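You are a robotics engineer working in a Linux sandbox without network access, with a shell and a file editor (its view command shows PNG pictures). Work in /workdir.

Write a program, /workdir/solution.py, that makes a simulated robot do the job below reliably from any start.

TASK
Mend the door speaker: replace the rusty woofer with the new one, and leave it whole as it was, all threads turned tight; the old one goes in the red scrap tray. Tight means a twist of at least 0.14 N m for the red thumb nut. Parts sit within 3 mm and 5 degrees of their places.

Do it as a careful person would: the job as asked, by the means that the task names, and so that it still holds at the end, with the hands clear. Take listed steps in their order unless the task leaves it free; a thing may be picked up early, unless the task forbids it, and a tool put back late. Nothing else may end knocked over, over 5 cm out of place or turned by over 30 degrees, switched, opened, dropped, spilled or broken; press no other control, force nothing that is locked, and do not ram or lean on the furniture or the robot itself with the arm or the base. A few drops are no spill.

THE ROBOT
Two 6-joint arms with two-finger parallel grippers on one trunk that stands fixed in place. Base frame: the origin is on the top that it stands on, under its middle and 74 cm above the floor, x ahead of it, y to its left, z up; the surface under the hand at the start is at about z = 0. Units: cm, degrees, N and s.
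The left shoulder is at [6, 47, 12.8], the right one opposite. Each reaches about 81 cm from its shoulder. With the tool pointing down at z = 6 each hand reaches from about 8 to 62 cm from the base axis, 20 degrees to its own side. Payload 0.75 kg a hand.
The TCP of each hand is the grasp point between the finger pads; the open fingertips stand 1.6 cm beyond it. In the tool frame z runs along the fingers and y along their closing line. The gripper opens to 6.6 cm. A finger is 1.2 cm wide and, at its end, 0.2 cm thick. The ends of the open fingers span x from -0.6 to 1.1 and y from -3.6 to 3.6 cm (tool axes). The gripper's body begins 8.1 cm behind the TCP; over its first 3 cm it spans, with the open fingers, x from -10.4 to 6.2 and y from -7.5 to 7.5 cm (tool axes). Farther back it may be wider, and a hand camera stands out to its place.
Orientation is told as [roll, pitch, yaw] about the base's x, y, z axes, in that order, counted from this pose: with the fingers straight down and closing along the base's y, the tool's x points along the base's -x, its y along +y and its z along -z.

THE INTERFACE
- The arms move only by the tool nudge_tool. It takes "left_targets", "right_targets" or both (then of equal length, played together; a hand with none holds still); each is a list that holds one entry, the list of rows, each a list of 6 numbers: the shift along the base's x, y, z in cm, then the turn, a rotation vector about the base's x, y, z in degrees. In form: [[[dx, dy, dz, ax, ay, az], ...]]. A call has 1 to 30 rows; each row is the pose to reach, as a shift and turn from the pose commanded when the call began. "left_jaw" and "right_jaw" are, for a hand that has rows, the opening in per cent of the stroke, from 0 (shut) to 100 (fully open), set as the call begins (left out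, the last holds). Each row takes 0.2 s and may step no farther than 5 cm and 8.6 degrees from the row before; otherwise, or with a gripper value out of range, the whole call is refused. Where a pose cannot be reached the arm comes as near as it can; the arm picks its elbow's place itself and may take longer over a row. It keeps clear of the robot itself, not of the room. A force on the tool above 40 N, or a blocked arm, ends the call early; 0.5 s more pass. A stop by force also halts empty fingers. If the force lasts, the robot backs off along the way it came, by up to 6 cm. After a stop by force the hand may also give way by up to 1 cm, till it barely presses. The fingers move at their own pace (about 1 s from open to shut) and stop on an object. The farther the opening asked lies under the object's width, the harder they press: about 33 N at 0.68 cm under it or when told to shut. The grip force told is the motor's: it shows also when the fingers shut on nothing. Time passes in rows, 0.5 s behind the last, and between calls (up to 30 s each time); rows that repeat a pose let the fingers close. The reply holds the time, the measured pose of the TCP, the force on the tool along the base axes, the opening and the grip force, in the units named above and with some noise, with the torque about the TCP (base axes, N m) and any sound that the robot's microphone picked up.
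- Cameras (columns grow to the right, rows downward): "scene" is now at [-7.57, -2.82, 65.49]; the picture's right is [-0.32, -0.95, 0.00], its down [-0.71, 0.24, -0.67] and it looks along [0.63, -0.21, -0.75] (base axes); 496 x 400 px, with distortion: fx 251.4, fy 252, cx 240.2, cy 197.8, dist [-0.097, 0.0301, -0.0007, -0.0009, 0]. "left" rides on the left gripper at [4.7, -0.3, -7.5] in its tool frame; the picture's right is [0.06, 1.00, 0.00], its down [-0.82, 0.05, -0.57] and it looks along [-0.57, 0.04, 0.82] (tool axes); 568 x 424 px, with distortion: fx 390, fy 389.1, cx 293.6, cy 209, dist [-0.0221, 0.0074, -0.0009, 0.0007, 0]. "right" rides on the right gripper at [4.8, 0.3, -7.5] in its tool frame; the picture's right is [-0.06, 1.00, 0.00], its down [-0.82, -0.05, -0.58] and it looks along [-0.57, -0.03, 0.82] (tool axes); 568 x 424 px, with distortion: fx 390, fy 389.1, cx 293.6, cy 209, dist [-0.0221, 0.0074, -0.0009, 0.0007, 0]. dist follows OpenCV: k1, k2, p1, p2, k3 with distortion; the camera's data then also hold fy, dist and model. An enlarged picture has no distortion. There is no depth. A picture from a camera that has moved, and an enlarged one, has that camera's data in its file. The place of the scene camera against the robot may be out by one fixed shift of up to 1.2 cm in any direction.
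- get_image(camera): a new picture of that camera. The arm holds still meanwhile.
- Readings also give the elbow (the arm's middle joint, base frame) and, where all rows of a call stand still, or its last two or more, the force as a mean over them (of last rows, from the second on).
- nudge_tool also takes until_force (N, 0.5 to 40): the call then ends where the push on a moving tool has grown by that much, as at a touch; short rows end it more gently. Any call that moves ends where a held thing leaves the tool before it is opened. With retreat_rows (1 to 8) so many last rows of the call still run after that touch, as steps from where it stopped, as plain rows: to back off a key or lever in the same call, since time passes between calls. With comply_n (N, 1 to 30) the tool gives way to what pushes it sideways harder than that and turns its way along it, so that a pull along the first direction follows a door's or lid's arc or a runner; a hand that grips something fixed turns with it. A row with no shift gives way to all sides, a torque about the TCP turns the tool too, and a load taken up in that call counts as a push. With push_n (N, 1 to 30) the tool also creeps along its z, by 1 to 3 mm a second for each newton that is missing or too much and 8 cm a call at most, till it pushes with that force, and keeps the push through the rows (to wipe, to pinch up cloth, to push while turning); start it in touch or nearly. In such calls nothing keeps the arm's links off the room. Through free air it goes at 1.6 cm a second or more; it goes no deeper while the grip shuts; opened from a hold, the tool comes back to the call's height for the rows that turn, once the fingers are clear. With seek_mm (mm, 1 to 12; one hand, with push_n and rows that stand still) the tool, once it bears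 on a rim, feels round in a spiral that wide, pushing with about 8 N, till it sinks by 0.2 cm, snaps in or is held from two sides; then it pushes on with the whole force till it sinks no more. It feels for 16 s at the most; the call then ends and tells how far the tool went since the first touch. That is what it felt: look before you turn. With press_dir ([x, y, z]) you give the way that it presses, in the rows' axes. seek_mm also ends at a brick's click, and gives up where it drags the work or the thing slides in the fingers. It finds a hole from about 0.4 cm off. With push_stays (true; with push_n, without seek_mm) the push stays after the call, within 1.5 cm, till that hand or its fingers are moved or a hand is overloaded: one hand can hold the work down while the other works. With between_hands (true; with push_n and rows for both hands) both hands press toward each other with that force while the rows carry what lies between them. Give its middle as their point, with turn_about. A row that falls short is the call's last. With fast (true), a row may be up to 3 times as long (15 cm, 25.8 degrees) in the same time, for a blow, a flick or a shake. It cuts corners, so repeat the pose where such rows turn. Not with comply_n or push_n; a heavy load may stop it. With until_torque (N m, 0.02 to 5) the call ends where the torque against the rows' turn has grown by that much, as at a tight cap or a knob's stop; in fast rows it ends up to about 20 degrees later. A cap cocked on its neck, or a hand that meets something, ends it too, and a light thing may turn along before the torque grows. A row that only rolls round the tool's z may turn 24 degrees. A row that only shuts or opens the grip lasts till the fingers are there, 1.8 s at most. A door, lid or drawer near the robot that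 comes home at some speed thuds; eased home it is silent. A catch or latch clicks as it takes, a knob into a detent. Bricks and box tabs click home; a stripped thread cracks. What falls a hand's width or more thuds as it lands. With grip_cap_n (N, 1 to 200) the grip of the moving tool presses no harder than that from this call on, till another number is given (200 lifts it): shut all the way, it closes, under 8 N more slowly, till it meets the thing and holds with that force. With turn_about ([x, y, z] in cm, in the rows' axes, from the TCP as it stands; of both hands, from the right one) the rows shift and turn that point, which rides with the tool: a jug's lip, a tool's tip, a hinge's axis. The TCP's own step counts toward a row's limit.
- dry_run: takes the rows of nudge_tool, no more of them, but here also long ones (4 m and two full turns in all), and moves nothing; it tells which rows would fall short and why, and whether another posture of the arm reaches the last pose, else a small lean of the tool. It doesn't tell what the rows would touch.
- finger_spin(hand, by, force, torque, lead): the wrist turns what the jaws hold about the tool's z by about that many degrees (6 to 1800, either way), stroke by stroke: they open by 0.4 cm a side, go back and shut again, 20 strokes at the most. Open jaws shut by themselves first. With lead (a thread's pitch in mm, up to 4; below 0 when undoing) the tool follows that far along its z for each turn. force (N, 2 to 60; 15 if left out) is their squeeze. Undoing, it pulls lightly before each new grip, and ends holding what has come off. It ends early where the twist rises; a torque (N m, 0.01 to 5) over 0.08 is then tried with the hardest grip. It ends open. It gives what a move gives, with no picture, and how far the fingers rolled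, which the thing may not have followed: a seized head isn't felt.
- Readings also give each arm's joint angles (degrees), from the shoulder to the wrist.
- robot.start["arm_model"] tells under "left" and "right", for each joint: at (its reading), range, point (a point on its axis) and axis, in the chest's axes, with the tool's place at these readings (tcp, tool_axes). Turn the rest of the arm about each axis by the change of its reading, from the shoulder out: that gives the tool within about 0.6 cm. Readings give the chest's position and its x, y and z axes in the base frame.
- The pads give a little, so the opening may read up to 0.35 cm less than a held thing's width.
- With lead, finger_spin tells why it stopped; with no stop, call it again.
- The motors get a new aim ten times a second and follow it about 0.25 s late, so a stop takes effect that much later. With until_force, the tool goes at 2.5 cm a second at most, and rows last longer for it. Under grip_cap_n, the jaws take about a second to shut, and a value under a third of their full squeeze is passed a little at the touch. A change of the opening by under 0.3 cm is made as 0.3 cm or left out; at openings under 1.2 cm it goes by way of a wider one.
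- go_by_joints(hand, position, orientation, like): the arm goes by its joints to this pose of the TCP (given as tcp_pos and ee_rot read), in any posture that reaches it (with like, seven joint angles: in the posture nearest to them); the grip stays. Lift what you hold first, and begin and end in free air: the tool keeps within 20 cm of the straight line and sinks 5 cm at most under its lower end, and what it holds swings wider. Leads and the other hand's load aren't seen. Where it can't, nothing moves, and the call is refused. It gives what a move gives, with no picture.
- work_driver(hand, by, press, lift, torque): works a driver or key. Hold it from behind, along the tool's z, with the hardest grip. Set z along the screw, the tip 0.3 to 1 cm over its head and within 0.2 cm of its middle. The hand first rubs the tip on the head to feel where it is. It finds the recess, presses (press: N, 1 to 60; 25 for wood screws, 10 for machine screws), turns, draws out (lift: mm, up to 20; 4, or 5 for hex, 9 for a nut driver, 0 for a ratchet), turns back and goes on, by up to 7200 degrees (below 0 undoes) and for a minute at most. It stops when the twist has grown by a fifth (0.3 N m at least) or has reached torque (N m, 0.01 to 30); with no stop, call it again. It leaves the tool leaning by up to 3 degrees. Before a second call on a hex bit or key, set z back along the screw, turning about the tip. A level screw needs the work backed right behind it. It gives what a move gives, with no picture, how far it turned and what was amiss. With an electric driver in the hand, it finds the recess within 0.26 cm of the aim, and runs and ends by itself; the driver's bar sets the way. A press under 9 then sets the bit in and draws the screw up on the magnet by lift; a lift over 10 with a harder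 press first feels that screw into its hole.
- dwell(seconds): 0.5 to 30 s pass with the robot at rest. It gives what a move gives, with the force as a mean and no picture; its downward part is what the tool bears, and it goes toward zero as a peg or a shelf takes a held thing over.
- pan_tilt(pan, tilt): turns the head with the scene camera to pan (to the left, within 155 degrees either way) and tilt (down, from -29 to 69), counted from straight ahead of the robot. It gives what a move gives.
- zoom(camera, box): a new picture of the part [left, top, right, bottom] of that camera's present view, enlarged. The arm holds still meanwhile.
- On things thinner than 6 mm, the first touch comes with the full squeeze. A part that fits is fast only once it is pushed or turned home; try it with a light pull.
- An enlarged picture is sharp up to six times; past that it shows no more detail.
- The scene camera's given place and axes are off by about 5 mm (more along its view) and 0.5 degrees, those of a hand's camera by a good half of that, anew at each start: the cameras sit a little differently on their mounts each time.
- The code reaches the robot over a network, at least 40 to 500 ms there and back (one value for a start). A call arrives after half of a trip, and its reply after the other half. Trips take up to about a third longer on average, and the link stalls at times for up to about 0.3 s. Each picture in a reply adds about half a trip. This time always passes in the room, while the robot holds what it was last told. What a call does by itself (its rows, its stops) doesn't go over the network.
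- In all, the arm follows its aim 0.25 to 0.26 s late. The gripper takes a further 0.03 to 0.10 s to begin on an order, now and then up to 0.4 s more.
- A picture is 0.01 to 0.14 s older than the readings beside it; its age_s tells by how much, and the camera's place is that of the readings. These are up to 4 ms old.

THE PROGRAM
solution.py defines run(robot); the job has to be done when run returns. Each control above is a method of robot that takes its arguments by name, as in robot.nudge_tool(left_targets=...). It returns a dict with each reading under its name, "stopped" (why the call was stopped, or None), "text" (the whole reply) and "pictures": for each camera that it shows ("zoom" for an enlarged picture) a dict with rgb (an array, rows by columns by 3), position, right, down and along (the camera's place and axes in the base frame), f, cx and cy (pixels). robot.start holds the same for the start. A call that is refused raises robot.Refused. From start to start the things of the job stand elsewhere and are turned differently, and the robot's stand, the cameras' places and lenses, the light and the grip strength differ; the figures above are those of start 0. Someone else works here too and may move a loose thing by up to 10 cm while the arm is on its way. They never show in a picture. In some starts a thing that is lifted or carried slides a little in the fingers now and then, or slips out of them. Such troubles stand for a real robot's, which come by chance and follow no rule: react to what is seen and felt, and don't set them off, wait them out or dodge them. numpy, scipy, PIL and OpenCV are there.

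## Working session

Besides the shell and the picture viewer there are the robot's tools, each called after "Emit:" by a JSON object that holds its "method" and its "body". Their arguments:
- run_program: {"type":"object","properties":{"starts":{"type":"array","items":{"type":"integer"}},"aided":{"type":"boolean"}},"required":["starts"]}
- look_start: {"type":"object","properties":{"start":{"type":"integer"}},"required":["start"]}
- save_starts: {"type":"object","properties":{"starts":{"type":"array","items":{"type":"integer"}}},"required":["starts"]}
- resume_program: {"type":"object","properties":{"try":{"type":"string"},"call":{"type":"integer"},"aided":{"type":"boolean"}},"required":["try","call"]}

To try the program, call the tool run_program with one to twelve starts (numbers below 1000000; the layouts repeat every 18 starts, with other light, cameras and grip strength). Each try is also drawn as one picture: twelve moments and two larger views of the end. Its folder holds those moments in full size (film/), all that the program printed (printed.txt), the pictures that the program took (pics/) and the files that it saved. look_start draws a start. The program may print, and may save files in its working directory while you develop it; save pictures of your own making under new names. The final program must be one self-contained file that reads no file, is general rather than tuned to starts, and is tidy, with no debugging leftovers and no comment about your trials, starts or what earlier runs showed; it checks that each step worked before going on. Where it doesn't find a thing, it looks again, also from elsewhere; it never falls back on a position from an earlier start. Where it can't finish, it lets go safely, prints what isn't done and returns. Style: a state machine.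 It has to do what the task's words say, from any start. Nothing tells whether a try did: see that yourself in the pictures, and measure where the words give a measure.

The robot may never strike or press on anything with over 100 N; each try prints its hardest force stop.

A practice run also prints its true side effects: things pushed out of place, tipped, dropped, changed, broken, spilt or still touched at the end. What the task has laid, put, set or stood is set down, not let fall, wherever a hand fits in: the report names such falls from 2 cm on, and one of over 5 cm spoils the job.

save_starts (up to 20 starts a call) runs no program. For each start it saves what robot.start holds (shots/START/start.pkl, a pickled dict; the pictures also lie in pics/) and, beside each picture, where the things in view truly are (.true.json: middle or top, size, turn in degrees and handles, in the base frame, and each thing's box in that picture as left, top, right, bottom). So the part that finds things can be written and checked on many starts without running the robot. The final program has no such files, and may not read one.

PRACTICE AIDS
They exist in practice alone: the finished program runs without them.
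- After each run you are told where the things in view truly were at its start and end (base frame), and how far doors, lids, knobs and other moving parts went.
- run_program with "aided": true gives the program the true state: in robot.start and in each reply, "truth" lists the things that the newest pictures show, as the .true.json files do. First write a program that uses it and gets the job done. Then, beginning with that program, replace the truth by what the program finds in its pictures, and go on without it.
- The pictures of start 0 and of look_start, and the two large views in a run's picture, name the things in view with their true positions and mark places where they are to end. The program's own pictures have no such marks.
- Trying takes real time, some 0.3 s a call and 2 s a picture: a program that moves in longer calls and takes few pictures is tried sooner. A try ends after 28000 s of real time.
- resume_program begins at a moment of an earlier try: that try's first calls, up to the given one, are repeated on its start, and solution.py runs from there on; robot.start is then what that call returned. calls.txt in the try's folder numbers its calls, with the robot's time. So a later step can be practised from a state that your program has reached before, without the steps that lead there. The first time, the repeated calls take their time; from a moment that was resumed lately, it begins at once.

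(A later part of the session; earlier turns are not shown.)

```bash
cd /workdir; cat src/e_belief.py src/f_job.py
```

```text
# ---------------------------------------------------------------- where things are

FIRM = np.zeros(6)
LEVEL = np.eye(3)
TILTS = [turn((*tilt, 0)) for tilt in (*disc(9, n=6), *disc(19, n=12), *disc(30, n=14))]
TOPPLED = [turn((*tilt, 0)) for tilt in disc(80, n=24)]
Match = namedtuple('Match', 'score start end doubt fit')


def lying(shift, spin):
    """Doubt about a thing that stands on something level."""
    return np.array([shift, shift, 0.02, 0.05, 0.05, spin])


def best_of(scored, count):
    return sorted(scored, key=lambda pair: -pair[0])[:count]


class Belief:
    """Cameras, hands and things as a tree of frames, with the joint covariance of their errors."""
    PLAY = np.array([0.06, 0.06, 0.06, 0.15, 0.15, 0.15])
    ENOUGH = 0.55            # share of a thing's edge points that must lie on edges

    def __init__(self, robot, arms):
        self.robot, self.arms = robot, arms
        self.joints = {side + ' joints': arm for side, arm in arms.items()}
        names = ['scene', *arms, *self.joints, *(arm.hand for arm in arms.values()), *SHAPES]
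        self.slot = {name: slice(6 * i, 6 * i + 6) for i, name in enumerate(names)}
        self.cov = np.zeros((6 * len(names),) * 2)
        self.parent, self.rest = {}, {}
        told = {name: View(name, picture).told for name, picture in robot.start['pictures'].items()}
        self.place('scene', None, told['scene'], (0.7, 0.7, 0.9, 0.5, 0.5, 0.5))
        for side, arm in arms.items():
            self.place(side + ' joints', None, np.eye(4), (1.2, 1.2, 1.2, 3.5, 3.5, 4.5))
            self.place(arm.hand, side + ' joints', np.eye(4), self.PLAY)
            self.place(side, arm.hand, inv(arm.read) @ told[side], (0.2, 0.2, 0.45, 0.3, 0.3, 0.3))

    # The filter

    def place(self, name, parent, pose, doubt):
        """Starts a frame afresh at a pose in its parent."""
        self.parent[name], self.rest[name] = parent, pose
        self.cov[self.slot[name]] = self.cov[:, self.slot[name]] = 0
        self.loosen(name, doubt)

    def hand_over(self, name, parent, doubt):
        """Lets a thing ride on another frame from now on."""
        self.place(name, parent, inv(self.pose(parent)) @ self.pose(name), doubt)

    def loosen(self, name, doubt):
        self.cov[self.slot[name], self.slot[name]] += np.diag(np.square(doubt))

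    def pose(self, name):
        if name is None:
            return np.eye(4)
        if name in self.joints:
            return self.joints[name].chain(self.joints[name].q + self.joints[name].offsets)[0]
        return self.pose(self.parent[name]) @ self.rest[name]

    def where(self, name):
        return self.pose(name)[:3, 3]

    def sway(self, name):
        """How each error in the filter moves a frame, as a twist about the base."""
        H = np.zeros((6, len(self.cov)))
        while name is not None:
            T = self.pose(name)
            if name in self.joints:
                arm = self.joints[name]
                H[:, self.slot[name]] = adjoint(frame(T[:3, 3])) @ arm.chain(arm.q + arm.offsets)[1]
            else:
                H[:, self.slot[name]] = adjoint(T)
            name = self.parent[name]
        return H

    def relative(self, name, other):
        return adjoint(inv(self.pose(name))) @ (self.sway(name) - self.sway(other))

    def accept(self, view, name, fit, rough=1):
        """Kalman update with a fit, if it is good enough; its weight is capped by what the shapes are true to."""
        if fit.share < self.ENOUGH:
            return False
        H, distance = self.relative(name, view.camera), norm(self.where(name) - self.where(view.camera))
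        floor = np.diag(np.r_[[0.015 + 0.0012 * distance] * 3, [0.12] * 3] ** 2) * rough ** 2
        gain = self.cov @ H.T @ inv(np.eye(6) + fit.weight @ (H @ self.cov @ H.T + floor))
        change = gain @ fit.pull
        self.cov -= gain @ fit.weight @ H @ self.cov
        self.cov = (self.cov + self.cov.T) / 2
        for other in self.rest:
            if other in self.joints:
                self.joints[other].offsets += change[self.slot[other]]
            else:
                self.rest[other] = self.rest[other] @ twist(change[self.slot[other]])
        for arm in self.arms.values():
            arm.play = self.rest[arm.hand]
        return True

    def age(self, arm):
        """What the joint model does not explain of a hand's pose changes as the arm moves."""
        kept, slot = np.exp(-0.03 - arm.travel / 15), self.slot[arm.hand]
        self.rest[arm.hand] = arm.play = twist(kept * gap(arm.play, np.eye(4)))
        self.cov[slot] *= kept
        self.cov[:, slot] *= kept
        self.loosen(arm.hand, self.PLAY * np.sqrt(1 - kept ** 2))
        arm.travel = 0.0

    # Looking

    def picture(self, camera, point=None, half=None):
        """A picture; with a point, one enlarged to half cm on either side of it."""
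        view = View(camera, self.robot.get_image(camera=camera)['pictures'][camera])
        for arm in self.arms.values():
            self.age(arm)
        view.aim = np.eye(4)
        if point is None:
            return view
        spot = put(inv(self.pose(camera)), point)
        extent = view.size / 2 * np.clip(2 * half * view.focal[0] / spot[2] / view.size[0], 1 / 6, 1)
        middle = view.pixel(spot).clip(extent, view.size - extent)
        corners = [int(v) for v in np.r_[middle - extent, middle + extent]]
        near = View(camera, self.robot.zoom(camera=camera, box=corners)['pictures']['zoom'])
        near.aim = inv(view.told) @ near.told
        return near

    def known(self):
        return [name for name in SHAPES if name in self.rest]

    def family(self, name):
        """A thing and those that sit fast on it."""
        return [name] + [n for n in self.known() if self.parent[n] == name]

    def parts(self, view, name, also=()):
        """What is fitted for a thing or a hand, and what may hide it, in the camera."""
        back, mine, others = inv(self.pose(view.camera) @ view.aim), [], []
        for arm in self.arms.values():
            T = back @ arm.tool()
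            shapes, into = (FINGERS, mine) if name == arm.hand else (FINGER_HULLS, others)
            into += [(WRIST_HULL, T)] + [(shapes[k], T @ flat(0, k * arm.width / 2, 0)) for k in BOTH]
            others += [(LINK_HULL, back @ aimed(arm.elbow, end)) for end in (arm.shoulder, put(arm.read, (0, 0, -20)))]
        family = list(dict.fromkeys([*self.family(name), *also])) if name in SHAPES else []
        mine += [(SHAPES[n], back @ self.pose(n)) for n in family]
        return mine, others + [(SHAPES[n], back @ self.pose(n)) for n in self.known() if n not in family]

    def see(self, view, name, slack=None):
        """Fits a thing where it is believed to be and, with slack, also near there. True if it shows."""
        mine, others = self.parts(view, name)
        H = self.relative(name, view.camera)
        cov = H @ self.cov @ H.T
        fit = view.fit(mine, others, cov)
        if slack is not None and fit.share < 0.9:
            wide = view.fit(mine, others, cov + np.diag(np.square(slack)))
            if wide.share >= self.ENOUGH and (fit.share < self.ENOUGH or wide.hits > 1.08 * fit.hits + 3):
                self.loosen(name, slack)
                fit = wide
        return self.accept(view, name, fit)

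    def glimpse(self, view, name, slack):
        """A thing's pose in this picture if it may have moved by slack, or None; the belief stays."""
        H = self.relative(name, view.camera)
        fit = view.fit(*self.parts(view, name), H @ self.cov @ H.T + np.diag(np.square(slack)))
        return self.pose(name) @ twist(fit.change) if fit.share >= self.ENOUGH else None

    def align(self, view):
        """Fits all things as one, for a camera whose place is still too vague to tell them apart."""
        mine, others = self.parts(view, 'baffle', self.known())
        H = self.relative('baffle', view.camera)
        fit = max((view.fit(mine, others, H @ self.cov @ H.T) for _ in range(3)), key=lambda fit: fit.hits)
        return self.accept(view, 'baffle', fit, rough=5)

    def label_upright(self, view):
        """Whether the longer line of print on the new woofer's label is on the side of its +y."""
        x, y = np.meshgrid(np.linspace(-1.4, 1.4, 57), np.linspace(-0.8, 0.8, 33))
        T = inv(self.pose(view.camera) @ view.aim) @ self.pose('new woofer')
        ink = tone(view.sample(view.soft, view.pixel(put(T, np.stack([x, y, 0 * x + 4.85], -1)))))[..., 1]
        return (np.abs(np.gradient(ink, axis=1)) * (np.abs(x) > 1.0) * y).sum() > 0

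    def corners(self, name):
        return put(self.pose(name), CORNERS[name])

    def distance(self, name, points, outline=np.zeros((1, 2))):
        """How far an outline about each of the points stays from a thing, seen from above."""
        return outside((rim(self.corners(name))[:, None] - outline).reshape(-1, 2), points)

    def room(self, points, but):
        """How near the points come to the table or to any thing but one."""
        gaps = [(put(inv(self.pose(name)), points) @ solid.normals.T - solid.levels).max(1).min()
                for name in self.known() if name != but for solid in SHAPES[name]]
        return min(points[:, 2].min() - self.where('board')[2], *gaps)

    def floor(self, points, name):
        """The height of what a thing would stand on at these points."""
        height = np.full(len(points), 0.0 if name == 'board' else self.where('board')[2])
        for below, top in (('board', BOARD_TOP), ('tray', TRAY_FLOOR), ('baffle', BAFFLE_TOP)):
            if below == name:
                break
            if below in self.rest:
                height[self.distance(below, points) < 0] = self.pose(below)[2, 3] + top
        return height

    def likely(self, view, name, centre, radius, spacing, yaws, tilt, count):
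        """The likeliest poses of a thing with this tilt on a grid about centre, as (score, pose)."""
        line = np.arange(-radius, radius + 0.01, spacing)
        spots = np.array([(x, y, 0) for x in line for y in line if np.hypot(x, y) <= radius]) + (*centre[:2], 0)
        downhill = tilt[:, 2] * (1, 1, 0)
        floor = self.floor(spots + 0.85 * SIZES[name] * unit(downhill), name)
        spots[:, 2] = floor + 0.85 * SIZES[name] * norm(downhill)
        odds = np.ones(len(spots))
        if name != 'board' and not downhill.any():
            odds[self.distance('board', spots) > 0] = 0.8
        for other in self.known() if name in SMALL else ():
            if other != name and other in (*SMALL, 'cover') and self.where(other)[2] < 8:
                odds[self.distance(other, spots) < (1.2 if other in NUTS else -0.3)] = 0
        middle = spots.mean(0)
        shifts = (spots - middle) @ (self.pose(view.camera) @ view.aim)[:3, :3]
        scores, best = np.zeros((len(yaws), len(spots))), []
        for i, yaw in enumerate(yaws):
            self.place(name, None, frame(middle, tilt @ turn((0, 0, yaw))), FIRM)
            scores[i] = view.sweep(self.parts(view, name)[0], shifts, spacing) * odds
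        for _ in range(count):
            i, j = np.unravel_index(scores.argmax(), scores.shape)
            best.append((scores[i, j], frame(spots[j], tilt @ turn((0, 0, yaws[i])))))
            scores[:, norm(spots - spots[j], axis=1) < 3 * spacing] = 0
        return best

    def try_pose(self, view, name, pose, doubt):
        self.place(name, None, pose, doubt)
        H, (mine, others) = self.relative(name, view.camera), self.parts(view, name)
        fit = view.fit(mine, others, H @ self.cov @ H.T)
        end = pose @ twist(fit.change)
        shows = fit.hits > 0.3 * len(view.edges(mine, [])[0])
        sunk = end[2, 3] < self.floor(end[None, :3, 3], name)[0] - 1.8
        return Match(fit.hits * fit.share * (shows and not sunk), pose, end, doubt, fit)

    def match(self, view, name, poses, doubt):
        """Fits a thing from each of these poses on, and once more from where it showed best."""
        tries = best_of([self.try_pose(view, name, pose, doubt) for pose in poses], 1)
        return best_of(tries + [self.try_pose(view, name, tries[0].end, doubt)], 1)[0]

    def search(self, view, name, centre, radius, fallen=False):
        """Looks for a thing standing within radius of centre or, if fallen, leaning near it. True if it is found."""
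        before = self.parent.get(name), self.rest.get(name), self.cov.copy()
        size = SIZES[name]
        spacing = np.clip(min(size / 7, radius / 8), 0.4, 2.5)
        yaws = np.linspace(-90, 90, int(np.pi * size / spacing), endpoint=False) if size > 2 else np.zeros(1)
        yaws += yaw_of(self.pose(name)) if name in self.rest else -90
        doubt = lying(spacing, 90 / len(yaws) if size > 2 else 0)
        places = best_of([self.likely(view, name, pose[:3, 3], 1.25 * spacing, spacing / 2.5, yaws, LEVEL, 1)[0]
                          for _, pose in self.likely(view, name, centre, radius, spacing, yaws, LEVEL, 30)], 3)
        best = self.match(view, name, [pose for _, pose in places], doubt)
        if fallen:
            tilts, radius, more = (TOPPLED, radius, (0.4, 10, 10)) if name in NUTS else (TILTS, 7, (1, 5, 5))
            doubt = doubt + (0, 0, *more, 0)
            places += best_of([self.likely(view, name, centre, radius, 0.5, yaws, tilt, 1)[0] for tilt in tilts], 10)
            rough = self.match(view, name, [pose for _, pose in places], doubt).end
            leaning = self.match(view, name, [rough @ flat(0, 0, 0, yaw) for yaw in range(-90, 90, 10)], doubt / 2)
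            best = leaning if leaning.score > 1.05 * best.score else best
        self.place(name, None, best.start, best.doubt)
        if best.score and self.accept(view, name, best.fit):
            return True
        self.parent[name], self.rest[name], self.cov = before
        if self.rest[name] is None:
            del self.rest[name]
        return False


# ---------------------------------------------------------------- handling

SEATS = {'cover': flat(0, 0, BAFFLE_TOP),
         'rusty woofer': flat(0, 0, BAFFLE_TOP),
         'new woofer': flat(0, 0, BAFFLE_TOP),
         'right nut': flat(STUD, 0, BAFFLE_TOP + FLANGE),
         'left nut': flat(-STUD, 0, BAFFLE_TOP + FLANGE)}
PARKING = np.array([STUD, 4.7])     # the baffle's corners, where nuts wait
NUDGED = lying(0.6, 4)
UNEVEN = np.array([0, 0, 0.25, 0.3, 0.3, 0])
TAKEN = np.array([0.15, 0.15, 0.12, 1.5, 1.5, 1.5])
SLIPPED = np.array([0.4, 0.4, 0.4, 6, 6, 4])
LIFTED = np.array([0.4, 0.4, 0.3, 1, 2, 2])
PATCHES = np.array([(x, y, 0) for x in (14, 28, 42) for y in range(-42, 29, 14)])
TIGHT = 0.24              # N m, well over the 0.14 asked for, as the reading is rough
WRIST = 165               # the last joint's swing to either side

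Grip = namedtuple('Grip', 'height yaw opening width')

SIDE_GRIPS = [flat(0, 0, 1.95) @ pitched(-angle) @ flat(0, 0, 0, yaw) @ DOWN @ flat(-0.38, 0, -1)
              for angle in (25, 35, 45, 55, 70, 90) for yaw in (180, 0)]      # across a lying nut's head
< truncated lines 289-391 >
..."True if a thing shows to the hand's camera or, as the hand may shade what it holds, to the head's."""
        world, load = self.world, self.held(arm)
        self.view = world.picture(arm.side)
        shows = [world.see(self.view, thing, SLIPPED if thing == load else NUDGED) for thing in (name, *also)]
        return shows[0] or name == load and world.see(self.close_up(name), name)

    def verify(self, arm, name, *also):
        if not self.look(arm, name, *also):
            raise Lost(name)

    def glance(self):
        """Keeps track of the big loose things, which someone else may move."""
        world, view = self.world, self.world.picture('scene')
        for name in ('baffle', 'tray', 'cover', 'new woofer', 'rusty woofer'):
            if world.parent[name] is None and world.glimpse(view, name, NUDGED) is None:
                near = self.close_up(name, 16)
                if world.glimpse(near, name, NUDGED) is None:
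                    world.search(near, name, self.where(name), 11)

    def find(self, name, near, radius, fallen=False):
        """Looks for a thing round a point, then patch by patch nearby, from the head and from a hand."""
        world, away = self.world, norm((PATCHES - near)[:, :2], axis=1)
        patches = [(PATCHES[i], 10) for i in away.argsort() if away[i] < radius + 12]
        for spot, reach in ((near, radius), *patches):
            if world.search(world.picture('scene', spot, reach + SIZES[name]), name, spot, reach, fallen):
                return
            self.clear()
            arm = self.right if spot[1] < 5 else self.left
            self.hop(arm, self.vantage(arm, (*spot[:2], 2), self.bearing(arm, spot), 22), jaw=6.6)
            found = world.search(world.picture(arm.side), name, spot, 10, fallen)
            self.retire(arm)
            if found:
                return
        raise Trouble(f'the {name} is not to be seen')

    def free_spot(self, name, yaw, near, arms):
        """The pose nearest to a point where a thing stands level and clear of all else, within the arms' reach."""
        world, board = self.world, self.pose('board')
        outline = rim(put(flat(0, 0, 0, yaw), CORNERS[name]))
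        spots = np.array([(x, y, 0.0) for x in np.arange(6, board[0, 3] + 6, 0.5) for y in np.arange(-45, 30, 0.5)])
        on_board = world.distance('board', (spots[:, None, :2] + outline).reshape(-1, 2)).reshape(len(spots), -1)
        on_board = on_board.max(1) < -0.4
        free = on_board | (world.distance('board', spots, outline) > 1.0)
        for other in set(world.known()) - {name, 'board'}:
            free &= world.distance(other, spots, outline) > 1.8
        for foot, radius in ((np.zeros(3), 7), (self.left.shoulder, 12), (self.right.shoulder, 12)):
            free &= outside((disc(radius, *foot[:2])[:, None] - outline).reshape(-1, 2), spots) > 0
        cost = 0.3 * norm(spots[:, :2] - near[:2], axis=1)
        for arm in arms:
            reach = norm(spots[:, :2] - arm.shoulder[:2], axis=1)
            free &= (reach > 27) & (reach < 57)
            cost += (reach - 50).clip(0) ** 2 / 4
        if not free.any():
            raise Trouble(f'there is no room for the {name}')
        best = np.where(free, cost, np.inf).argmin()
        return flat(*spots[best, :2], board[2, 3] + BOARD_TOP * on_board[best], yaw)

    @staticmethod
    def bearing(arm, point):
        """The yaw of an upright hand over a point with its last joint at zero."""
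        return np.degrees(np.arctan2(point[1] - arm.shoulder[1], point[0] - arm.shoulder[0]))

    def grip_on(self, arm, name, wrist=0):
        """The tool's pose in a thing's frame, with the last joint near wrist; it leans where it must."""
        grip, pose = grip_for(name), self.pose(name)
        if fallen_over(pose):
            return self.roomiest(arm, name, [(tool, [pose @ tool]) for tool in SIDE_GRIPS])
        off = self.bearing(arm, pose[:3, 3]) - wrist - yaw_of(pose) - grip.yaw
        square = off if name in NUTS else 180 * round(off / 180)
        for lean in (0, 15, -15, 30, -30):
            yaw = off if lean and 'woofer' in name else square
            tool = flat(0, 0, grip.height, grip.yaw + yaw) @ pitched(-lean) @ DOWN
            if arm.reaches(pose @ tool, pose @ raised(tool, 5)):
                return tool
        raise Trouble(f'the {name} is out of reach')

    def roomiest(self, arm, nut, choices):
        """Of pairs (choice, the tool poses it needs), the first in reach that leaves the hand enough room."""
        rooms = [min(2, *(self.world.room(put(T, HAND_POINTS), nut) for T in tools)) for _, tools in choices]
        for room, (choice, tools) in best_of(zip(rooms, choices), len(choices)):
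            if room > 0.2 and arm.reaches(*tools, *(raised(T, 5) for T in tools)):
                return choice
        raise Trouble(f'there is no room to handle the {nut}')

    def place_for(self, arm, nut):
        """A corner of the baffle to stand the held nut in or else, lying in the open, a pose for a better grip."""
        baffle, turns = self.pose('baffle'), [flat(0, 0, 0, yaw) for yaw in range(0, 360, 15)]
        clearing = self.free_spot(nut, 0, put(baffle, (-18, -6, 0)), (arm,))
        upright = [baffle @ flat(*PARKING * (a, b), BAFFLE_TOP) @ T for a in BOTH for b in BOTH for T in turns]
        fallen = [raised(clearing @ T @ pitched(71), 0.58) for T in turns]
        return self.roomiest(arm, nut, [(pose, [self.bring(arm, pose)]) for pose in upright]
                             + [(pose, [self.bring(arm, pose), pose @ SIDE_GRIPS[0]]) for pose in fallen])

    def astray(self, nut):
        """Whether a loose nut does not stand in a corner of the baffle, or a held one lies askew in the fingers."""
        if self.held(self.right) == nut:
            return tilt_of(DOWN @ self.world.rest[nut]) > 12
        pose = inv(self.pose('baffle')) @ self.pose(nut)
        return self.world.parent[nut] is None and (fallen_over(pose) or norm(np.abs(pose[:2, 3]) - PARKING) > 1.2)

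    def reach_for(self, arm, name, grip, *also):
        """Brings the open fingers round a thing, looking at it on the way down."""
        def above(height):
            pose = self.pose(name)
            return raised(pose @ grip, height) if fallen_over(pose) else pose @ raised(grip, height)

        self.hop(arm, above(5), jaw=grip_for(name).opening)
        for height, lower in ((5, 2.65), (2.65, 0.25)):
            self.verify(arm, self.world.parent[name] or name, *also)
            if norm(gap(above(height), arm.tool())[:2]) > 0.35:
                arm.settle(above(height), 0.2, 3)
            arm.move(above(lower), speed=5)
        arm.settle(above(0), 0.08)

    def pinch(self, arm, name):
        grip = grip_for(name)
        if abs(arm.jaws(0) - grip.width) > 0.4:
            arm.jaws(grip.opening)
            self.go(arm, raised(arm.tool(), 5))
            raise Lost(self.world.parent[name] or name)

    def grasp(self, arm, name):
        """Shuts the fingers; the thing rides with the hand from then on."""
        self.pinch(arm, name)
        self.world.hand_over(name, arm.hand, TAKEN)

    def take(self, arm, name, lift, *also, wrist=0):
        """Picks a thing up, unless the hand has it already, and looks how it sits in the fingers."""
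        if self.held(arm) != name:
            self.reach_for(arm, name, self.grip_on(arm, name, wrist), *also)
            self.grasp(arm, name)
            self.go(arm, raised(arm.tool(), lift), speed=3)
        self.glance()
        self.verify(arm, name, *also)

    def bring(self, arm, pose):
        """The tool's pose that puts what it holds at this pose."""
        return pose @ inv(self.world.rest[self.held(arm)])

    def release(self, arm, pose, parent=None):
        """Opens the fingers on a thing that rests near this pose, and draws the hand back."""
        name = self.held(arm)
        here = self.pose(name)
        rest = flat(*here[:2, 3], pose[2, 3], yaw_of(here)) @ pitched(tilt_of(pose) * fallen_over(pose))
        self.world.place(name, None, rest, SLIPPED if fallen_over(pose) else lying(0.3, 2))
        if parent:
            self.world.hand_over(name, parent, lying(0.2, 1.5))
        elif name not in NUTS:
            self.world.loosen(name, UNEVEN)
        arm.relax()
        arm.jaws(min(arm.width + 0.5, 6.6))
        arm.jaws(grip_for(name).opening)
        self.go(arm, arm.tool() @ flat(0, 0, -4.5), speed=6)

    def carry(self, arm, pose):
        """Takes what the hand holds to this pose; a nut that stays on the baffle goes straight, to stay low."""
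        goal = self.bring(arm, pose)
        near = self.held(arm) in NUTS and norm(gap(goal, arm.tool())[:2]) < 6
        (self.go if near else self.hop)(arm, goal, speed=8)

    def set_down(self, arm, pose, ground='board', parent=None):
        """Carries what the hand holds to a free spot and stands it there."""
        name = self.held(arm)
        self.carry(arm, raised(pose, 1.8 if name in NUTS else 1.3))
        self.verify(arm, name, ground)
        self.go(arm, self.bring(arm, raised(pose, 0.3)), speed=3)
        self.go(arm, self.bring(arm, raised(pose, -0.2)), speed=2)
        self.release(arm, pose, parent)
        self.verify(arm, name)

    def unload(self, arm):
        """Stands what a hand holds on the nearest free spot, without looking."""
        name = self.held(arm)
        spot = self.free_spot(name, yaw_of(self.pose(name)), self.where(name), (arm,))
        self.carry(arm, raised(spot, 1.3))
        self.go(arm, self.bring(arm, raised(spot, -0.2)), speed=2)
        self.release(arm, spot)

    def clear(self):
        """Empties both hands and takes them aside."""
        for arm in (self.right, self.left):
            if self.held(arm):
                self.unload(arm)
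            self.retire(arm)

    def with_baffle(self, name):
        """A picture of a held thing and the baffle together; the cover hides that from the hand."""
        if name == 'cover':
            self.view = self.close_up('baffle')
            self.world.see(self.view, name)
        return self.view

    def gained(self, name):
        """How far a held thing shows above its seat, even if the baffle has come along with it."""
        if not self.look(self.right, name):
            return 0
        baffle = self.world.glimpse(self.with_baffle(name), 'baffle', LIFTED)
        return 0 if baffle is None else (inv(baffle @ SEATS[name]) @ self.pose(name))[2, 3]

    def put_back(self, name, low):
        """Lowers a thing that has not come off the baffle, and lets go of it."""
        self.right.move(low, speed=2)
        self.release(self.right, self.seat_of(name), 'baffle')
        raise Trouble(f'the {name} does not come off')

    def seat_of(self, name):
        """Where a thing belongs on the baffle; a nut keeps its turn."""
        seat = self.pose('baffle') @ SEATS[name]
        return seat @ flat(0, 0, 0, yaw_of(inv(seat) @ self.pose(name))) if name in NUTS else seat

    def height(self, name):
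        return (inv(self.seat_of(name)) @ self.pose(name))[2, 3]

    def over(self, name, height):
        """The right hand's pose that holds a thing so high over its seat."""
        return self.bring(self.right, raised(self.seat_of(name), height))

    def tap(self, name, tip):
        """Lowers a held thing towards its seat; True if it gets past what stands so high over that."""
        right = self.right
        right.settle(right.swung(self.over(name, tip), 0.35), 0.05, 4)
        right.sink(self.height(name) - tip + 0.45)
        if self.height(name) < tip - 0.05:
            right.sink(self.height(name) - tip + 0.8)
        return self.height(name) < tip - 0.3

    def compare(self, name):
        self.verify(self.right, name)
        view = self.with_baffle(name)
        self.world.loosen('baffle', lying(0.05, 0.3))
        if not self.world.see(view, 'baffle', NUDGED):
            raise Lost('baffle')

    def lower_onto(self, name, tip, tries=12):
        """Lines a held thing up with its seat; True if it gets past the studs or lip, which stand so high over that."""
        self.carry(self.right, raised(self.seat_of(name), tip + 0.8))
        for _ in range(tries):
            self.go(self.right, self.over(name, tip + 0.5), speed=2)
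            self.compare(name)
            if self.tap(name, tip):
                self.compare(name)
                if self.height(name) < tip - 0.3 and tilt_of(inv(self.seat_of(name)) @ self.pose(name)) < 3:
                    return True
        return False

    def centre(self, nut, within):
        """Brings the open fingers round a nut as they are turned; True if they are about there."""
        right = self.right
        goal = flat(*put(self.pose(nut), (0, 0, grip_for(nut).height)), yaw_of(right.tool() @ DOWN)) @ DOWN
        right.settle(goal, within, 6)
        return norm(gap(goal, right.tool())[:3] * (1, 1, 0.4)) < within + 0.1

    def regrip(self, nut, wrist):
        """Takes a nut on its stud anew, with the last joint at this angle."""
        right = self.right
        right.jaws(grip_for(nut).opening)
        if self.centre(nut, 0.2):
            right.roll(wrist - right.q[5])
            self.world.loosen('baffle', lying(0.05, 0.3))
            self.verify(right, 'baffle')
            if self.centre(nut, 0.1):
                return self.pinch(right, nut)
        raise Trouble(f'the fingers do not get round the {nut}')

    def advance(self, nut, angle):
        height = np.clip(self.height(nut) - angle / 360 * PITCH, 0, THREAD)
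        self.world.place(nut, 'baffle', raised(SEATS[nut], height), (0.02, 0.02, 0.1, 0, 0, 0))

    def screw(self, nut, wrist, **options):
        """Turns the gripped nut until the last joint is at this angle; True if the twist stops it sooner."""
        right, before = self.right, self.right.q[5]
        through = right.roll(wrist - before, (before - wrist) / 360 * PITCH, **options)
        self.advance(nut, right.q[5] - before)
        return not through

    def draw_tight(self, nut, friction):
        """Turns the gripped nut on by steps; True once the twist, less the wrist's friction, is high enough."""
        right, twists = self.right, [0, 0]
        right.relax()
        while right.q[5] < WRIST:
            step = 3 if max(twists[-2:]) > 0.08 else 15
            right.follow([right.command @ flat(0, 0, 0, step)])
            self.advance(nut, step)
            twists.append(right.torque - friction)
            if np.mean(twists[-3:]) > TIGHT:
                return True
        return False


def crest(heights):
    """The indices at which a string, drawn taut over the heights, bends; with both ends."""
    bends = [0]
    while bends[-1] < len(heights) - 1:
        i = bends[-1]
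        slopes = (heights[i + 1:] - heights[i]) / np.arange(1, len(heights) - i)
        bends.append(i + 1 + np.flatnonzero(slopes > slopes.max() - 1e-3)[-1])
    return bends
```

```bash
cd /workdir; cat src/g_job.py
```

```text
# ---------------------------------------------------------------- the job

class Job(Handling):
    """The states. Each does one step, checks it and names the next."""

    def survey(self):
        world = self.world
        self.retire(self.left)
        self.retire(self.right)
        self.find('board', np.array([33, -10, 0]), 22)
        world.see(self.close_up('board', 9), 'board')
        world.place('baffle', None, self.pose('board'), FIRM)
        world.place('cover', 'baffle', SEATS['cover'], FIRM)
        for name in ('baffle', 'tray', 'new woofer'):
            self.find(name, self.where('board'), 38)
        world.see(self.close_up('baffle'), 'baffle', NUDGED)
        world.search(self.close_up('new woofer'), 'new woofer', self.where('new woofer'), 1.3)
        for name in ('rusty woofer', *NUTS):
            world.place(name, 'baffle', SEATS[name], FIRM)
        return 'calibrate'

    def calibrate(self):
        """Learns from the fingers where each hand's camera sits, and from the speaker how each arm is off."""
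        world = self.world
        for arm, shift, stops in ((self.right, 0, ((0, 24), (60, 20), (-60, 18))),
                                  (self.left, -8, ((-75, 24), (-30, 18)))):
            for opening in (3.6, 6.6):
                arm.jaws(opening)
                world.see(world.picture(arm.side), arm.hand)
            aligned = False
            for yaw, height in stops:
                self.hop(arm, self.vantage(arm, put(self.pose('baffle'), (shift, 0, 4)), yaw, height))
                view = world.picture(arm.side)
                aligned = aligned or world.align(view)
                for name in ('baffle', 'board', 'new woofer') if aligned else ():
                    world.see(view, name)
            if not aligned:
                raise Trouble(f'the {arm.side} hand does not see the speaker')
            if arm is self.right:
                self.retire(arm)
        return 'decide'

    def decide(self):
        """Names the next step from what sits where."""
        world, held = self.world, self.held(self.right)
        self.glance()
        on = {name for name in SEATS if world.parent[name] == 'baffle'}
        if held in (None, *NUTS) and any(self.astray(nut) for nut in NUTS if held in (None, nut)):
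            return 'stand_nut'
        if 'new woofer' in on:
            for nut in NUTS:
                if nut not in self.tight:
                    return 'tighten' if nut in on else 'start_nut'
            return 'inspect' if 'cover' in on else 'close'
        if held in NUTS:
            return 'park_nut'
        if self.held(self.left) or not held and self.far('new woofer'):
            return 'fetch'
        if 'cover' in on:
            return 'uncover'
        if held == 'cover' or tilt_of(self.pose('cover')) > 2.5 or world.distance('baffle', self.where('cover')) < 8:
            return 'park_cover'
        if on & set(NUTS):
            return 'undo'
        return 'seat' if world.parent['rusty woofer'] == 'tray' else 'scrap'

    def fetch(self):
        """The left hand takes the new woofer round the speaker, keeping low, to where the right one reaches it."""
        left, name = self.left, 'new woofer'
        self.retire(self.right)
        self.take(left, name, 1.5, 'board')
        yaw = yaw_of(self.pose(name)) - yaw_of(left.tool() @ DOWN)
        spot = self.free_spot(name, yaw, put(self.pose('baffle'), (-15, 0, 0)), (left, self.right))
        self.carry(left, flat(spot[0, 3], max(spot[1, 3], self.where(name)[1]), self.where(name)[2], yaw))
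        self.set_down(left, spot)
        if self.world.parent['cover'] != 'baffle':
            self.retire(left)
        return 'decide'

    def ledge(self):
        """The left hand's pose with its shut fingertips on the baffle's left ledge, leaning outwards."""
        return self.pose('baffle') @ frame((-9.9, 0, BAFFLE_TOP + 0.2), turn((0, -30, 0)) @ turn((0, 0, 180))) \
            @ DOWN @ flat(-0.38, 0, -FINGERTIP)

    def uncover(self):
        """The left hand holds the baffle down while the right one pulls the cover off."""
        world, left, right = self.world, self.left, self.right
        self.hop(left, self.ledge() @ flat(0, 0, -14), jaw=6.6)
        left.move(self.ledge() @ flat(0, 0, -4))
        self.verify(left, 'baffle')
        left.move(self.ledge() @ flat(0, 0, -1.5), jaw=0, speed=5, rest=4)
        left.settle(self.ledge() @ flat(0, 0, -1.2), 0.1)
        self.reach_for(right, 'cover', flat(-1.0, 0, grip_for('cover').height) @ DOWN)
        left.move(raised(self.ledge(), 0.3), speed=3)
        left.press(20, 13, push_stays=True)
        low = right.tool()
        try:
            self.grasp(right, 'cover')
            for _ in range(6):
                right.follow([raised(right.command, z) for z in (0.4, 0.8, 1.2, 1.2)])
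                self.check_hold(right)
                if right.tool()[2, 3] > low[2, 3] + 1.2:
                    break
        finally:
            left.ease()
        left.move(self.ledge() @ flat(0, 0, -10), speed=8)
        if self.gained('cover') < LIP:
            self.put_back('cover', low)
        world.see(self.view, 'baffle', NUDGED)
        right.heard += 'pop'                # it is seen to be off, even if that went unheard
        self.retire(left)
        return 'park_cover'

    def park_cover(self):
        right, baffle = self.right, self.pose('baffle')
        self.take(right, 'cover', 1.5)
        spot = self.free_spot('cover', yaw_of(baffle), put(baffle, (8, 0, 0)), (right,))
        if right.joints_for(self.bring(right, spot), 5) is None:
            spot = spot @ flat(0, 0, 0, 180)
        self.set_down(right, spot)
        return 'decide'

    def undo(self):
        """Unscrews a nut stroke by stroke, until it can be lifted off its stud."""
        world, right = self.world, self.right
        nut = next(nut for nut in NUTS if world.parent[nut] == 'baffle')
        self.reach_for(right, nut, self.grip_on(right, nut, 150))
        for stroke in range(14):
            self.regrip(nut, WRIST)
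            self.screw(nut, -WRIST)
            if stroke < 7 or stroke % 2 == 0:
                continue
            low, rest = right.tool(), world.rest[nut]
            world.hand_over(nut, right.hand, TAKEN)
            self.go(right, raised(low, 0.6), speed=2)
            if self.gained(nut) > THREAD + 0.25:
                self.go(right, raised(right.tool(), 0.8), speed=2)
                return 'park_nut'
            right.move(low, speed=2)
            world.place(nut, 'baffle', rest, FIRM)
        raise Trouble(f'the {nut} does not come off')

    def park_nut(self):
        """Stands the nut in a corner of the baffle that neither woofer is carried over."""
        nut = self.held(self.right)
        spot = put(self.pose('baffle'), (*PARKING * (1, -1) * np.sign(SEATS[nut][0, 3]), BAFFLE_TOP))
        self.set_down(self.right, flat(*spot, yaw_of(self.pose(nut)) - 15), 'baffle')
        return 'decide'

    def stand_nut(self):
        """Brings a stray nut back to a corner of the baffle; one that has fallen over is swung upright in the air."""
        right = self.right
        nut = self.held(right) or next(filter(self.astray, NUTS))
        pose = self.pose(nut)
        if fallen_over(pose) and not self.held(right):
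            heading = np.degrees(np.arctan2(pose[1, 2], pose[0, 2]))
            self.world.place(nut, None, flat(*pose[:3, 3], heading) @ pitched(tilt_of(pose)), SLIPPED)
        self.take(right, nut, 3)
        self.go(right, right.within_reach(raised(right.tool(), 9)))
        spot = self.place_for(right, nut)
        self.go(right, right.within_reach(self.bring(right, raised(spot, 13))))
        self.set_down(right, spot)
        self.go(right, right.within_reach(raised(right.tool(), 9)))
        return 'decide'

    def scrap(self):
        right, name = self.right, 'rusty woofer'
        seated = self.world.parent[name] == 'baffle'
        self.take(right, name, 2.2)
        if seated and self.gained(name) < 1.2:
            self.put_back(name, raised(right.tool(), -2.2))
        middle = flat(0, 0, TRAY_FLOOR, yaw_of(inv(self.pose('tray')) @ self.pose(name)))
        self.carry(right, raised(self.pose('tray') @ middle, 3.6))
        self.verify(right, 'tray', name)
        self.set_down(right, self.pose('tray') @ middle, 'tray', 'tray')
        view = self.close_up('baffle', 1)
        for nut in NUTS:
            if self.world.glimpse(view, nut, NUDGED) is None:
                raise Lost(nut)
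        return 'decide'

    def seat(self):
        """Puts the new woofer over the studs, with its label the way up that the leaflet shows."""
        world, right, name = self.world, self.right, 'new woofer'
        self.take(right, name, 1.2, 'board')
        if tilt_of(DOWN @ world.rest[name]) > 12:
            self.unload(right)
            return 'decide'
        if not world.label_upright(self.view):
            world.place(name, right.hand, world.rest[name] @ flat(0, 0, 0, 180), TAKEN)
        if not self.lower_onto(name, STUD_TOP - BAFFLE_TOP):
            raise Trouble('the new woofer does not go over the studs')
        self.go(right, self.over(name, 0.2), speed=1.5)
        right.sink(self.height(name) + 0.25)
        self.compare(name)
        if self.height(name) > 0.25:
            raise Trouble('the new woofer does not go down on the baffle')
        self.release(right, self.seat_of(name), 'baffle')
        self.verify(right, 'baffle')
        return 'decide'

    def start_nut(self):
        """Sets a nut on its stud and gives it the first turn."""
        nut = next(nut for nut in NUTS if nut not in self.tight)
        self.take(self.right, nut, 2.0, 'baffle', wrist=-150)
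        if not self.lower_onto(nut, STUD_TOP - BAFFLE_TOP - FLANGE):
            raise Trouble(f'the {nut} does not go onto its stud')
        self.world.place(nut, 'baffle', raised(SEATS[nut], THREAD), FIRM)
        self.screw(nut, WRIST, until_torque=0.2)
        return 'tighten'

    def tighten(self):
        """Runs a nut down stroke by stroke until it bears, and draws it tight."""
        right, nut = self.right, next(nut for nut in NUTS if nut not in self.tight)
        if norm(gap(self.pose(nut), right.tool())[:3]) > 3.5:
            self.reach_for(right, nut, self.grip_on(right, nut, -150))
        running, bearing = [], False
        for _ in range(12):
            self.regrip(nut, -WRIST)
            if not bearing and self.height(nut) > 0.11:
                bearing = self.screw(nut, WRIST, until_torque=0.2)
                running.append(right.torque)
            elif self.draw_tight(nut, np.clip(np.median(running + [0.07]), 0.02, 0.12)):
                break
        else:
            raise Trouble(f'the {nut} does not get tight')
        right.relax()
        right.jaws(grip_for(nut).opening)
        self.go(right, raised(right.tool(), 3), speed=6)
        self.verify(right, 'baffle')
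        seen = self.world.glimpse(self.view, nut, (0.03, 0.03, 0.4, 0, 0, 0))
        if seen is not None and (inv(self.seat_of(nut)) @ seen)[2, 3] > 0.25:
            self.world.place(nut, 'baffle', inv(self.pose('baffle')) @ seen, FIRM)
            raise Trouble(f'the {nut} stands off the woofer')
        self.tight.add(nut)
        return 'decide'

    def close(self):
        """Sets the cover over the lip and presses it until it is heard to snap home."""
        right, name = self.right, 'cover'
        self.take(right, name, 1.5)
        for _ in range(4):
            self.lower_onto(name, LIP, 3)
            right.press(30, 12)
            right.ease()
            if self.latched():
                self.release(right, self.seat_of(name), 'baffle')
                return 'decide'
        self.release(right, self.seat_of(name))
        raise Trouble('the cover does not snap home')

    def inspect(self):
        """With both hands clear, sees the speaker with its cover on, and the tray with the rusty woofer in it."""
        self.clear()
        for name in ('baffle', 'tray'):
            if not self.world.see(self.close_up(name), name, NUDGED):
                self.find(name, self.where(name), 11)
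        return 'done'

    def draw_back(self):
        """Lets go of what is fast or has slipped, and lifts the hands off what they touch."""
        if self.latched() and 'cover' in self.world.rest:
            self.world.place('cover', 'baffle', SEATS['cover'], FIRM)
            self.missing = 'baffle' if self.missing == 'cover' else self.missing
        for arm in (self.right, self.left):
            self.missing = self.dropped(arm) or self.missing
            if self.held(arm):
                self.go(arm, arm.within_reach(raised(arm.tool(), 1.0)), speed=3)
            elif arm.tool()[2, 3] < 20:
                arm.relax()
                arm.jaws(arm.width + 1.2)
                arm.move(arm.within_reach(raised(arm.tool(), 4)), speed=5)

    def recover(self):
        """After a setback: draws back, and finds what has gone missing."""
        self.draw_back()
        for arm in (self.right, self.left):
            if self.missing and self.missing == self.held(arm):
                self.world.loosen(self.missing, 2 * SLIPPED)
                if self.look(arm, self.missing):
                    self.missing = None
                else:
                    self.unload(arm)
            if not self.held(arm):
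                self.retire(arm)
        if self.missing:
            self.find(self.missing, self.where(self.missing), 12, fallen=self.missing in SEATS)
            if self.missing in SEATS and self.missing not in NUTS:
                self.world.loosen(self.missing, SLIPPED)
        self.missing = None
        return 'decide'

    def give_up(self):
        """Stands down what the hands hold, takes them clear and tells what is left to do."""
        for step in (self.draw_back, self.clear) * 2:
            with suppress(Trouble, self.robot.Refused):
                step()
        parent = self.world.parent
        mended = parent.get('new woofer') == 'baffle'
        steps = {'rusty woofer in the tray': parent.get('rusty woofer') == 'tray',
                 'new woofer on the baffle': mended,
                 **{f'{nut} tight': nut in self.tight for nut in NUTS},
                 'cover back on': mended and self.latched()}
        print('Not done:', ', '.join(step for step, done in steps.items() if not done) or 'the last check')

    def work(self, state='survey'):
        setbacks = Counter()
        while state != 'done':
            try:
                state = getattr(self, state)()
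            except (Trouble, self.robot.Refused) as trouble:
                print(f'Setback in {state}: {trouble}')
                setbacks[state] += 3 if 'force' in str(trouble) else 1      # knocks are not worth repeating
                if setbacks[state] > 6:
                    return self.give_up()
                self.missing = getattr(trouble, 'name', self.missing)
                state = 'survey' if state in ('survey', 'calibrate') else 'recover'
        return print('The speaker is mended.')


def run(robot):
    Job(robot).work()
```

```bash
cd /workdir; sed -n 1,130p src/f_job.py
```

```text
# ---------------------------------------------------------------- handling

SEATS = {'cover': flat(0, 0, BAFFLE_TOP),
         'rusty woofer': flat(0, 0, BAFFLE_TOP),
         'new woofer': flat(0, 0, BAFFLE_TOP),
         'right nut': flat(STUD, 0, BAFFLE_TOP + FLANGE),
         'left nut': flat(-STUD, 0, BAFFLE_TOP + FLANGE)}
PARKING = np.array([STUD, 4.7])     # the baffle's corners, where nuts wait
NUDGED = lying(0.6, 4)
UNEVEN = np.array([0, 0, 0.25, 0.3, 0.3, 0])
TAKEN = np.array([0.15, 0.15, 0.12, 1.5, 1.5, 1.5])
SLIPPED = np.array([0.4, 0.4, 0.4, 6, 6, 4])
LIFTED = np.array([0.4, 0.4, 0.3, 1, 2, 2])
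PATCHES = np.array([(x, y, 0) for x in (14, 28, 42) for y in range(-42, 29, 14)])
TIGHT = 0.24              # N m, well over the 0.14 asked for, as the reading is rough
WRIST = 165               # the last joint's swing to either side

Grip = namedtuple('Grip', 'height yaw opening width')

SIDE_GRIPS = [flat(0, 0, 1.95) @ pitched(-angle) @ flat(0, 0, 0, yaw) @ DOWN @ flat(-0.38, 0, -1)
              for angle in (25, 35, 45, 55, 70, 90) for yaw in (180, 0)]      # across a lying nut's head


def grip_for(name):
    """The TCP's height and turn on a thing, the opening to come with, and the width then held."""
    if name == 'cover':
        return Grip(7.9, 0, 4.0, 1.35)
    return Grip(2.5, 0, 3.2, 2.05) if name in NUTS else Grip(4.4, 90, 6.6, 5.4)


def fallen_over(pose):
    return tilt_of(pose) > 55


class Lost(Trouble):
    """A thing is not where it was believed to be."""

    def __init__(self, name):
        super().__init__(f'the {name} is not where it was')
        self.name = name


class Handling:
    """Looking at, taking, carrying and setting down the things of the job."""

    def __init__(self, robot):
        self.robot = robot
        self.left, self.right = Arm(robot, 'left'), Arm(robot, 'right')
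        self.world = Belief(robot, {'left': self.left, 'right': self.right})
        self.pose, self.where = self.world.pose, self.world.where
        self.tight, self.missing, self.view = set(), None, None

    def held(self, arm):
        return next((name for name in self.world.known() if self.world.parent[name] == arm.hand), None)

    def latched(self):
        """Whether the cover is fast on the baffle: it pops as it comes off, and snaps as it goes home."""
        return 'pop' not in self.right.heard.rpartition('snap')[2]

    def dropped(self, arm):
        """The thing that has just slipped out of a hand, if any."""
        name = self.held(arm)
        if name and (arm.width < grip_for(name).width - 0.9 or arm.squeeze < 5):
            self.world.hand_over(name, None, SLIPPED)
            return name
        return None

    def check_hold(self, arm):
        name = self.dropped(arm)
        if name:
            raise Lost(name)

    def go(self, arm, goal, **options):
        arm.move(goal, **options)
        self.check_hold(arm)

    def hop(self, arm, goal, **options):
        """Goes over what lies on the way, no higher than needed."""
        world, here, load = self.world, arm.tool(), self.held(arm)
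        way, q, change = goal[:3, 3] - here[:3, 3], arm.q + arm.offsets, arm.change_for(goal)
        if norm(way[:2]) > 1.5 or np.abs(change[3:]).max() > 25:
            steps = np.linspace(0, 1, 31)
            poses = [frame(here[:3, 3] + t * way, arm.chain(q + t * change)[0][:3, :3]) for t in steps]
            if norm(way[:2]) > 15 and arm.joints_for(poses[15]) is None:
                self.hop(arm, arm.within_reach(poses[15]), **options)
                return self.hop(arm, goal, **options)
            body = put(inv(here), world.corners(load)) if load else np.c_[disc(4.5, n=12), np.full(12, FINGERTIP)]
            swept = np.vstack([body @ T[:3, :3].T for T in poses[::5]])
            spots, tops = np.array([T[:3, 3] for T in poses]), np.zeros(len(steps))
            for name in set(world.known()) - {load}:
                near = world.distance(name, spots, rim(swept)) < 1.5
                tops[near] = np.maximum(tops[near], world.corners(name)[:, 2].max())
            needed = np.maximum(tops - swept[:, 2].min() + (1.3 if load else 2.0), spots[:, 2])
            for i in crest(needed):
                if needed[i] > spots[i, 2] + 0.3:
                    self.go(arm, arm.within_reach(raised(poses[i], needed[i] - spots[i, 2])), **options)
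        return self.go(arm, goal, **options)

    def retire(self, arm):
        """Takes an arm aside, where it hides nothing and is out of the other's way."""
        x, y, z = arm.shoulder
        aside = flat(x + 21, y - 5 * np.sign(y), z + 16) @ DOWN
        if arm.q[2] < arm.STRETCHED:
            arm.fold(aside)
        elif norm(gap(aside, arm.tool())[:3]) > 4:
            self.hop(arm, aside)

    def far(self, name):
        """Whether a thing is beyond the right hand's upright reach, and nearer to the left."""
        right, left = (norm((self.where(name) - arm.shoulder)[:2]) for arm in (self.right, self.left))
        return right > max(58, left)

    def vantage(self, arm, point, yaw, height):
        """An upright tool pose, within reach, from which the hand's camera looks at the point."""
        goal = flat(*point, yaw) @ flat(4.75 - 0.6 * (height + 7.5), 0, height) @ DOWN
        outward = unit(point[:2] - arm.shoulder[:2])
        goal[:2, 3] += outward * max(22 - (goal[:2, 3] - arm.shoulder[:2]) @ outward, 0)
        return arm.within_reach(goal, 12, 30)

    def close_up(self, name, margin=5):
        return self.world.picture('scene', self.where(name), SIZES[name] + margin)

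    def look(self, arm, name, *also):
        """True if a thing shows to the hand's camera or, as the hand may shade what it holds, to the head's."""
        world, load = self.world, self.held(arm)
        self.view = world.picture(arm.side)
        shows = [world.see(self.view, thing, SLIPPED if thing == load else NUDGED) for thing in (name, *also)]
        return shows[0] or name == load and world.see(self.close_up(name), name)
```

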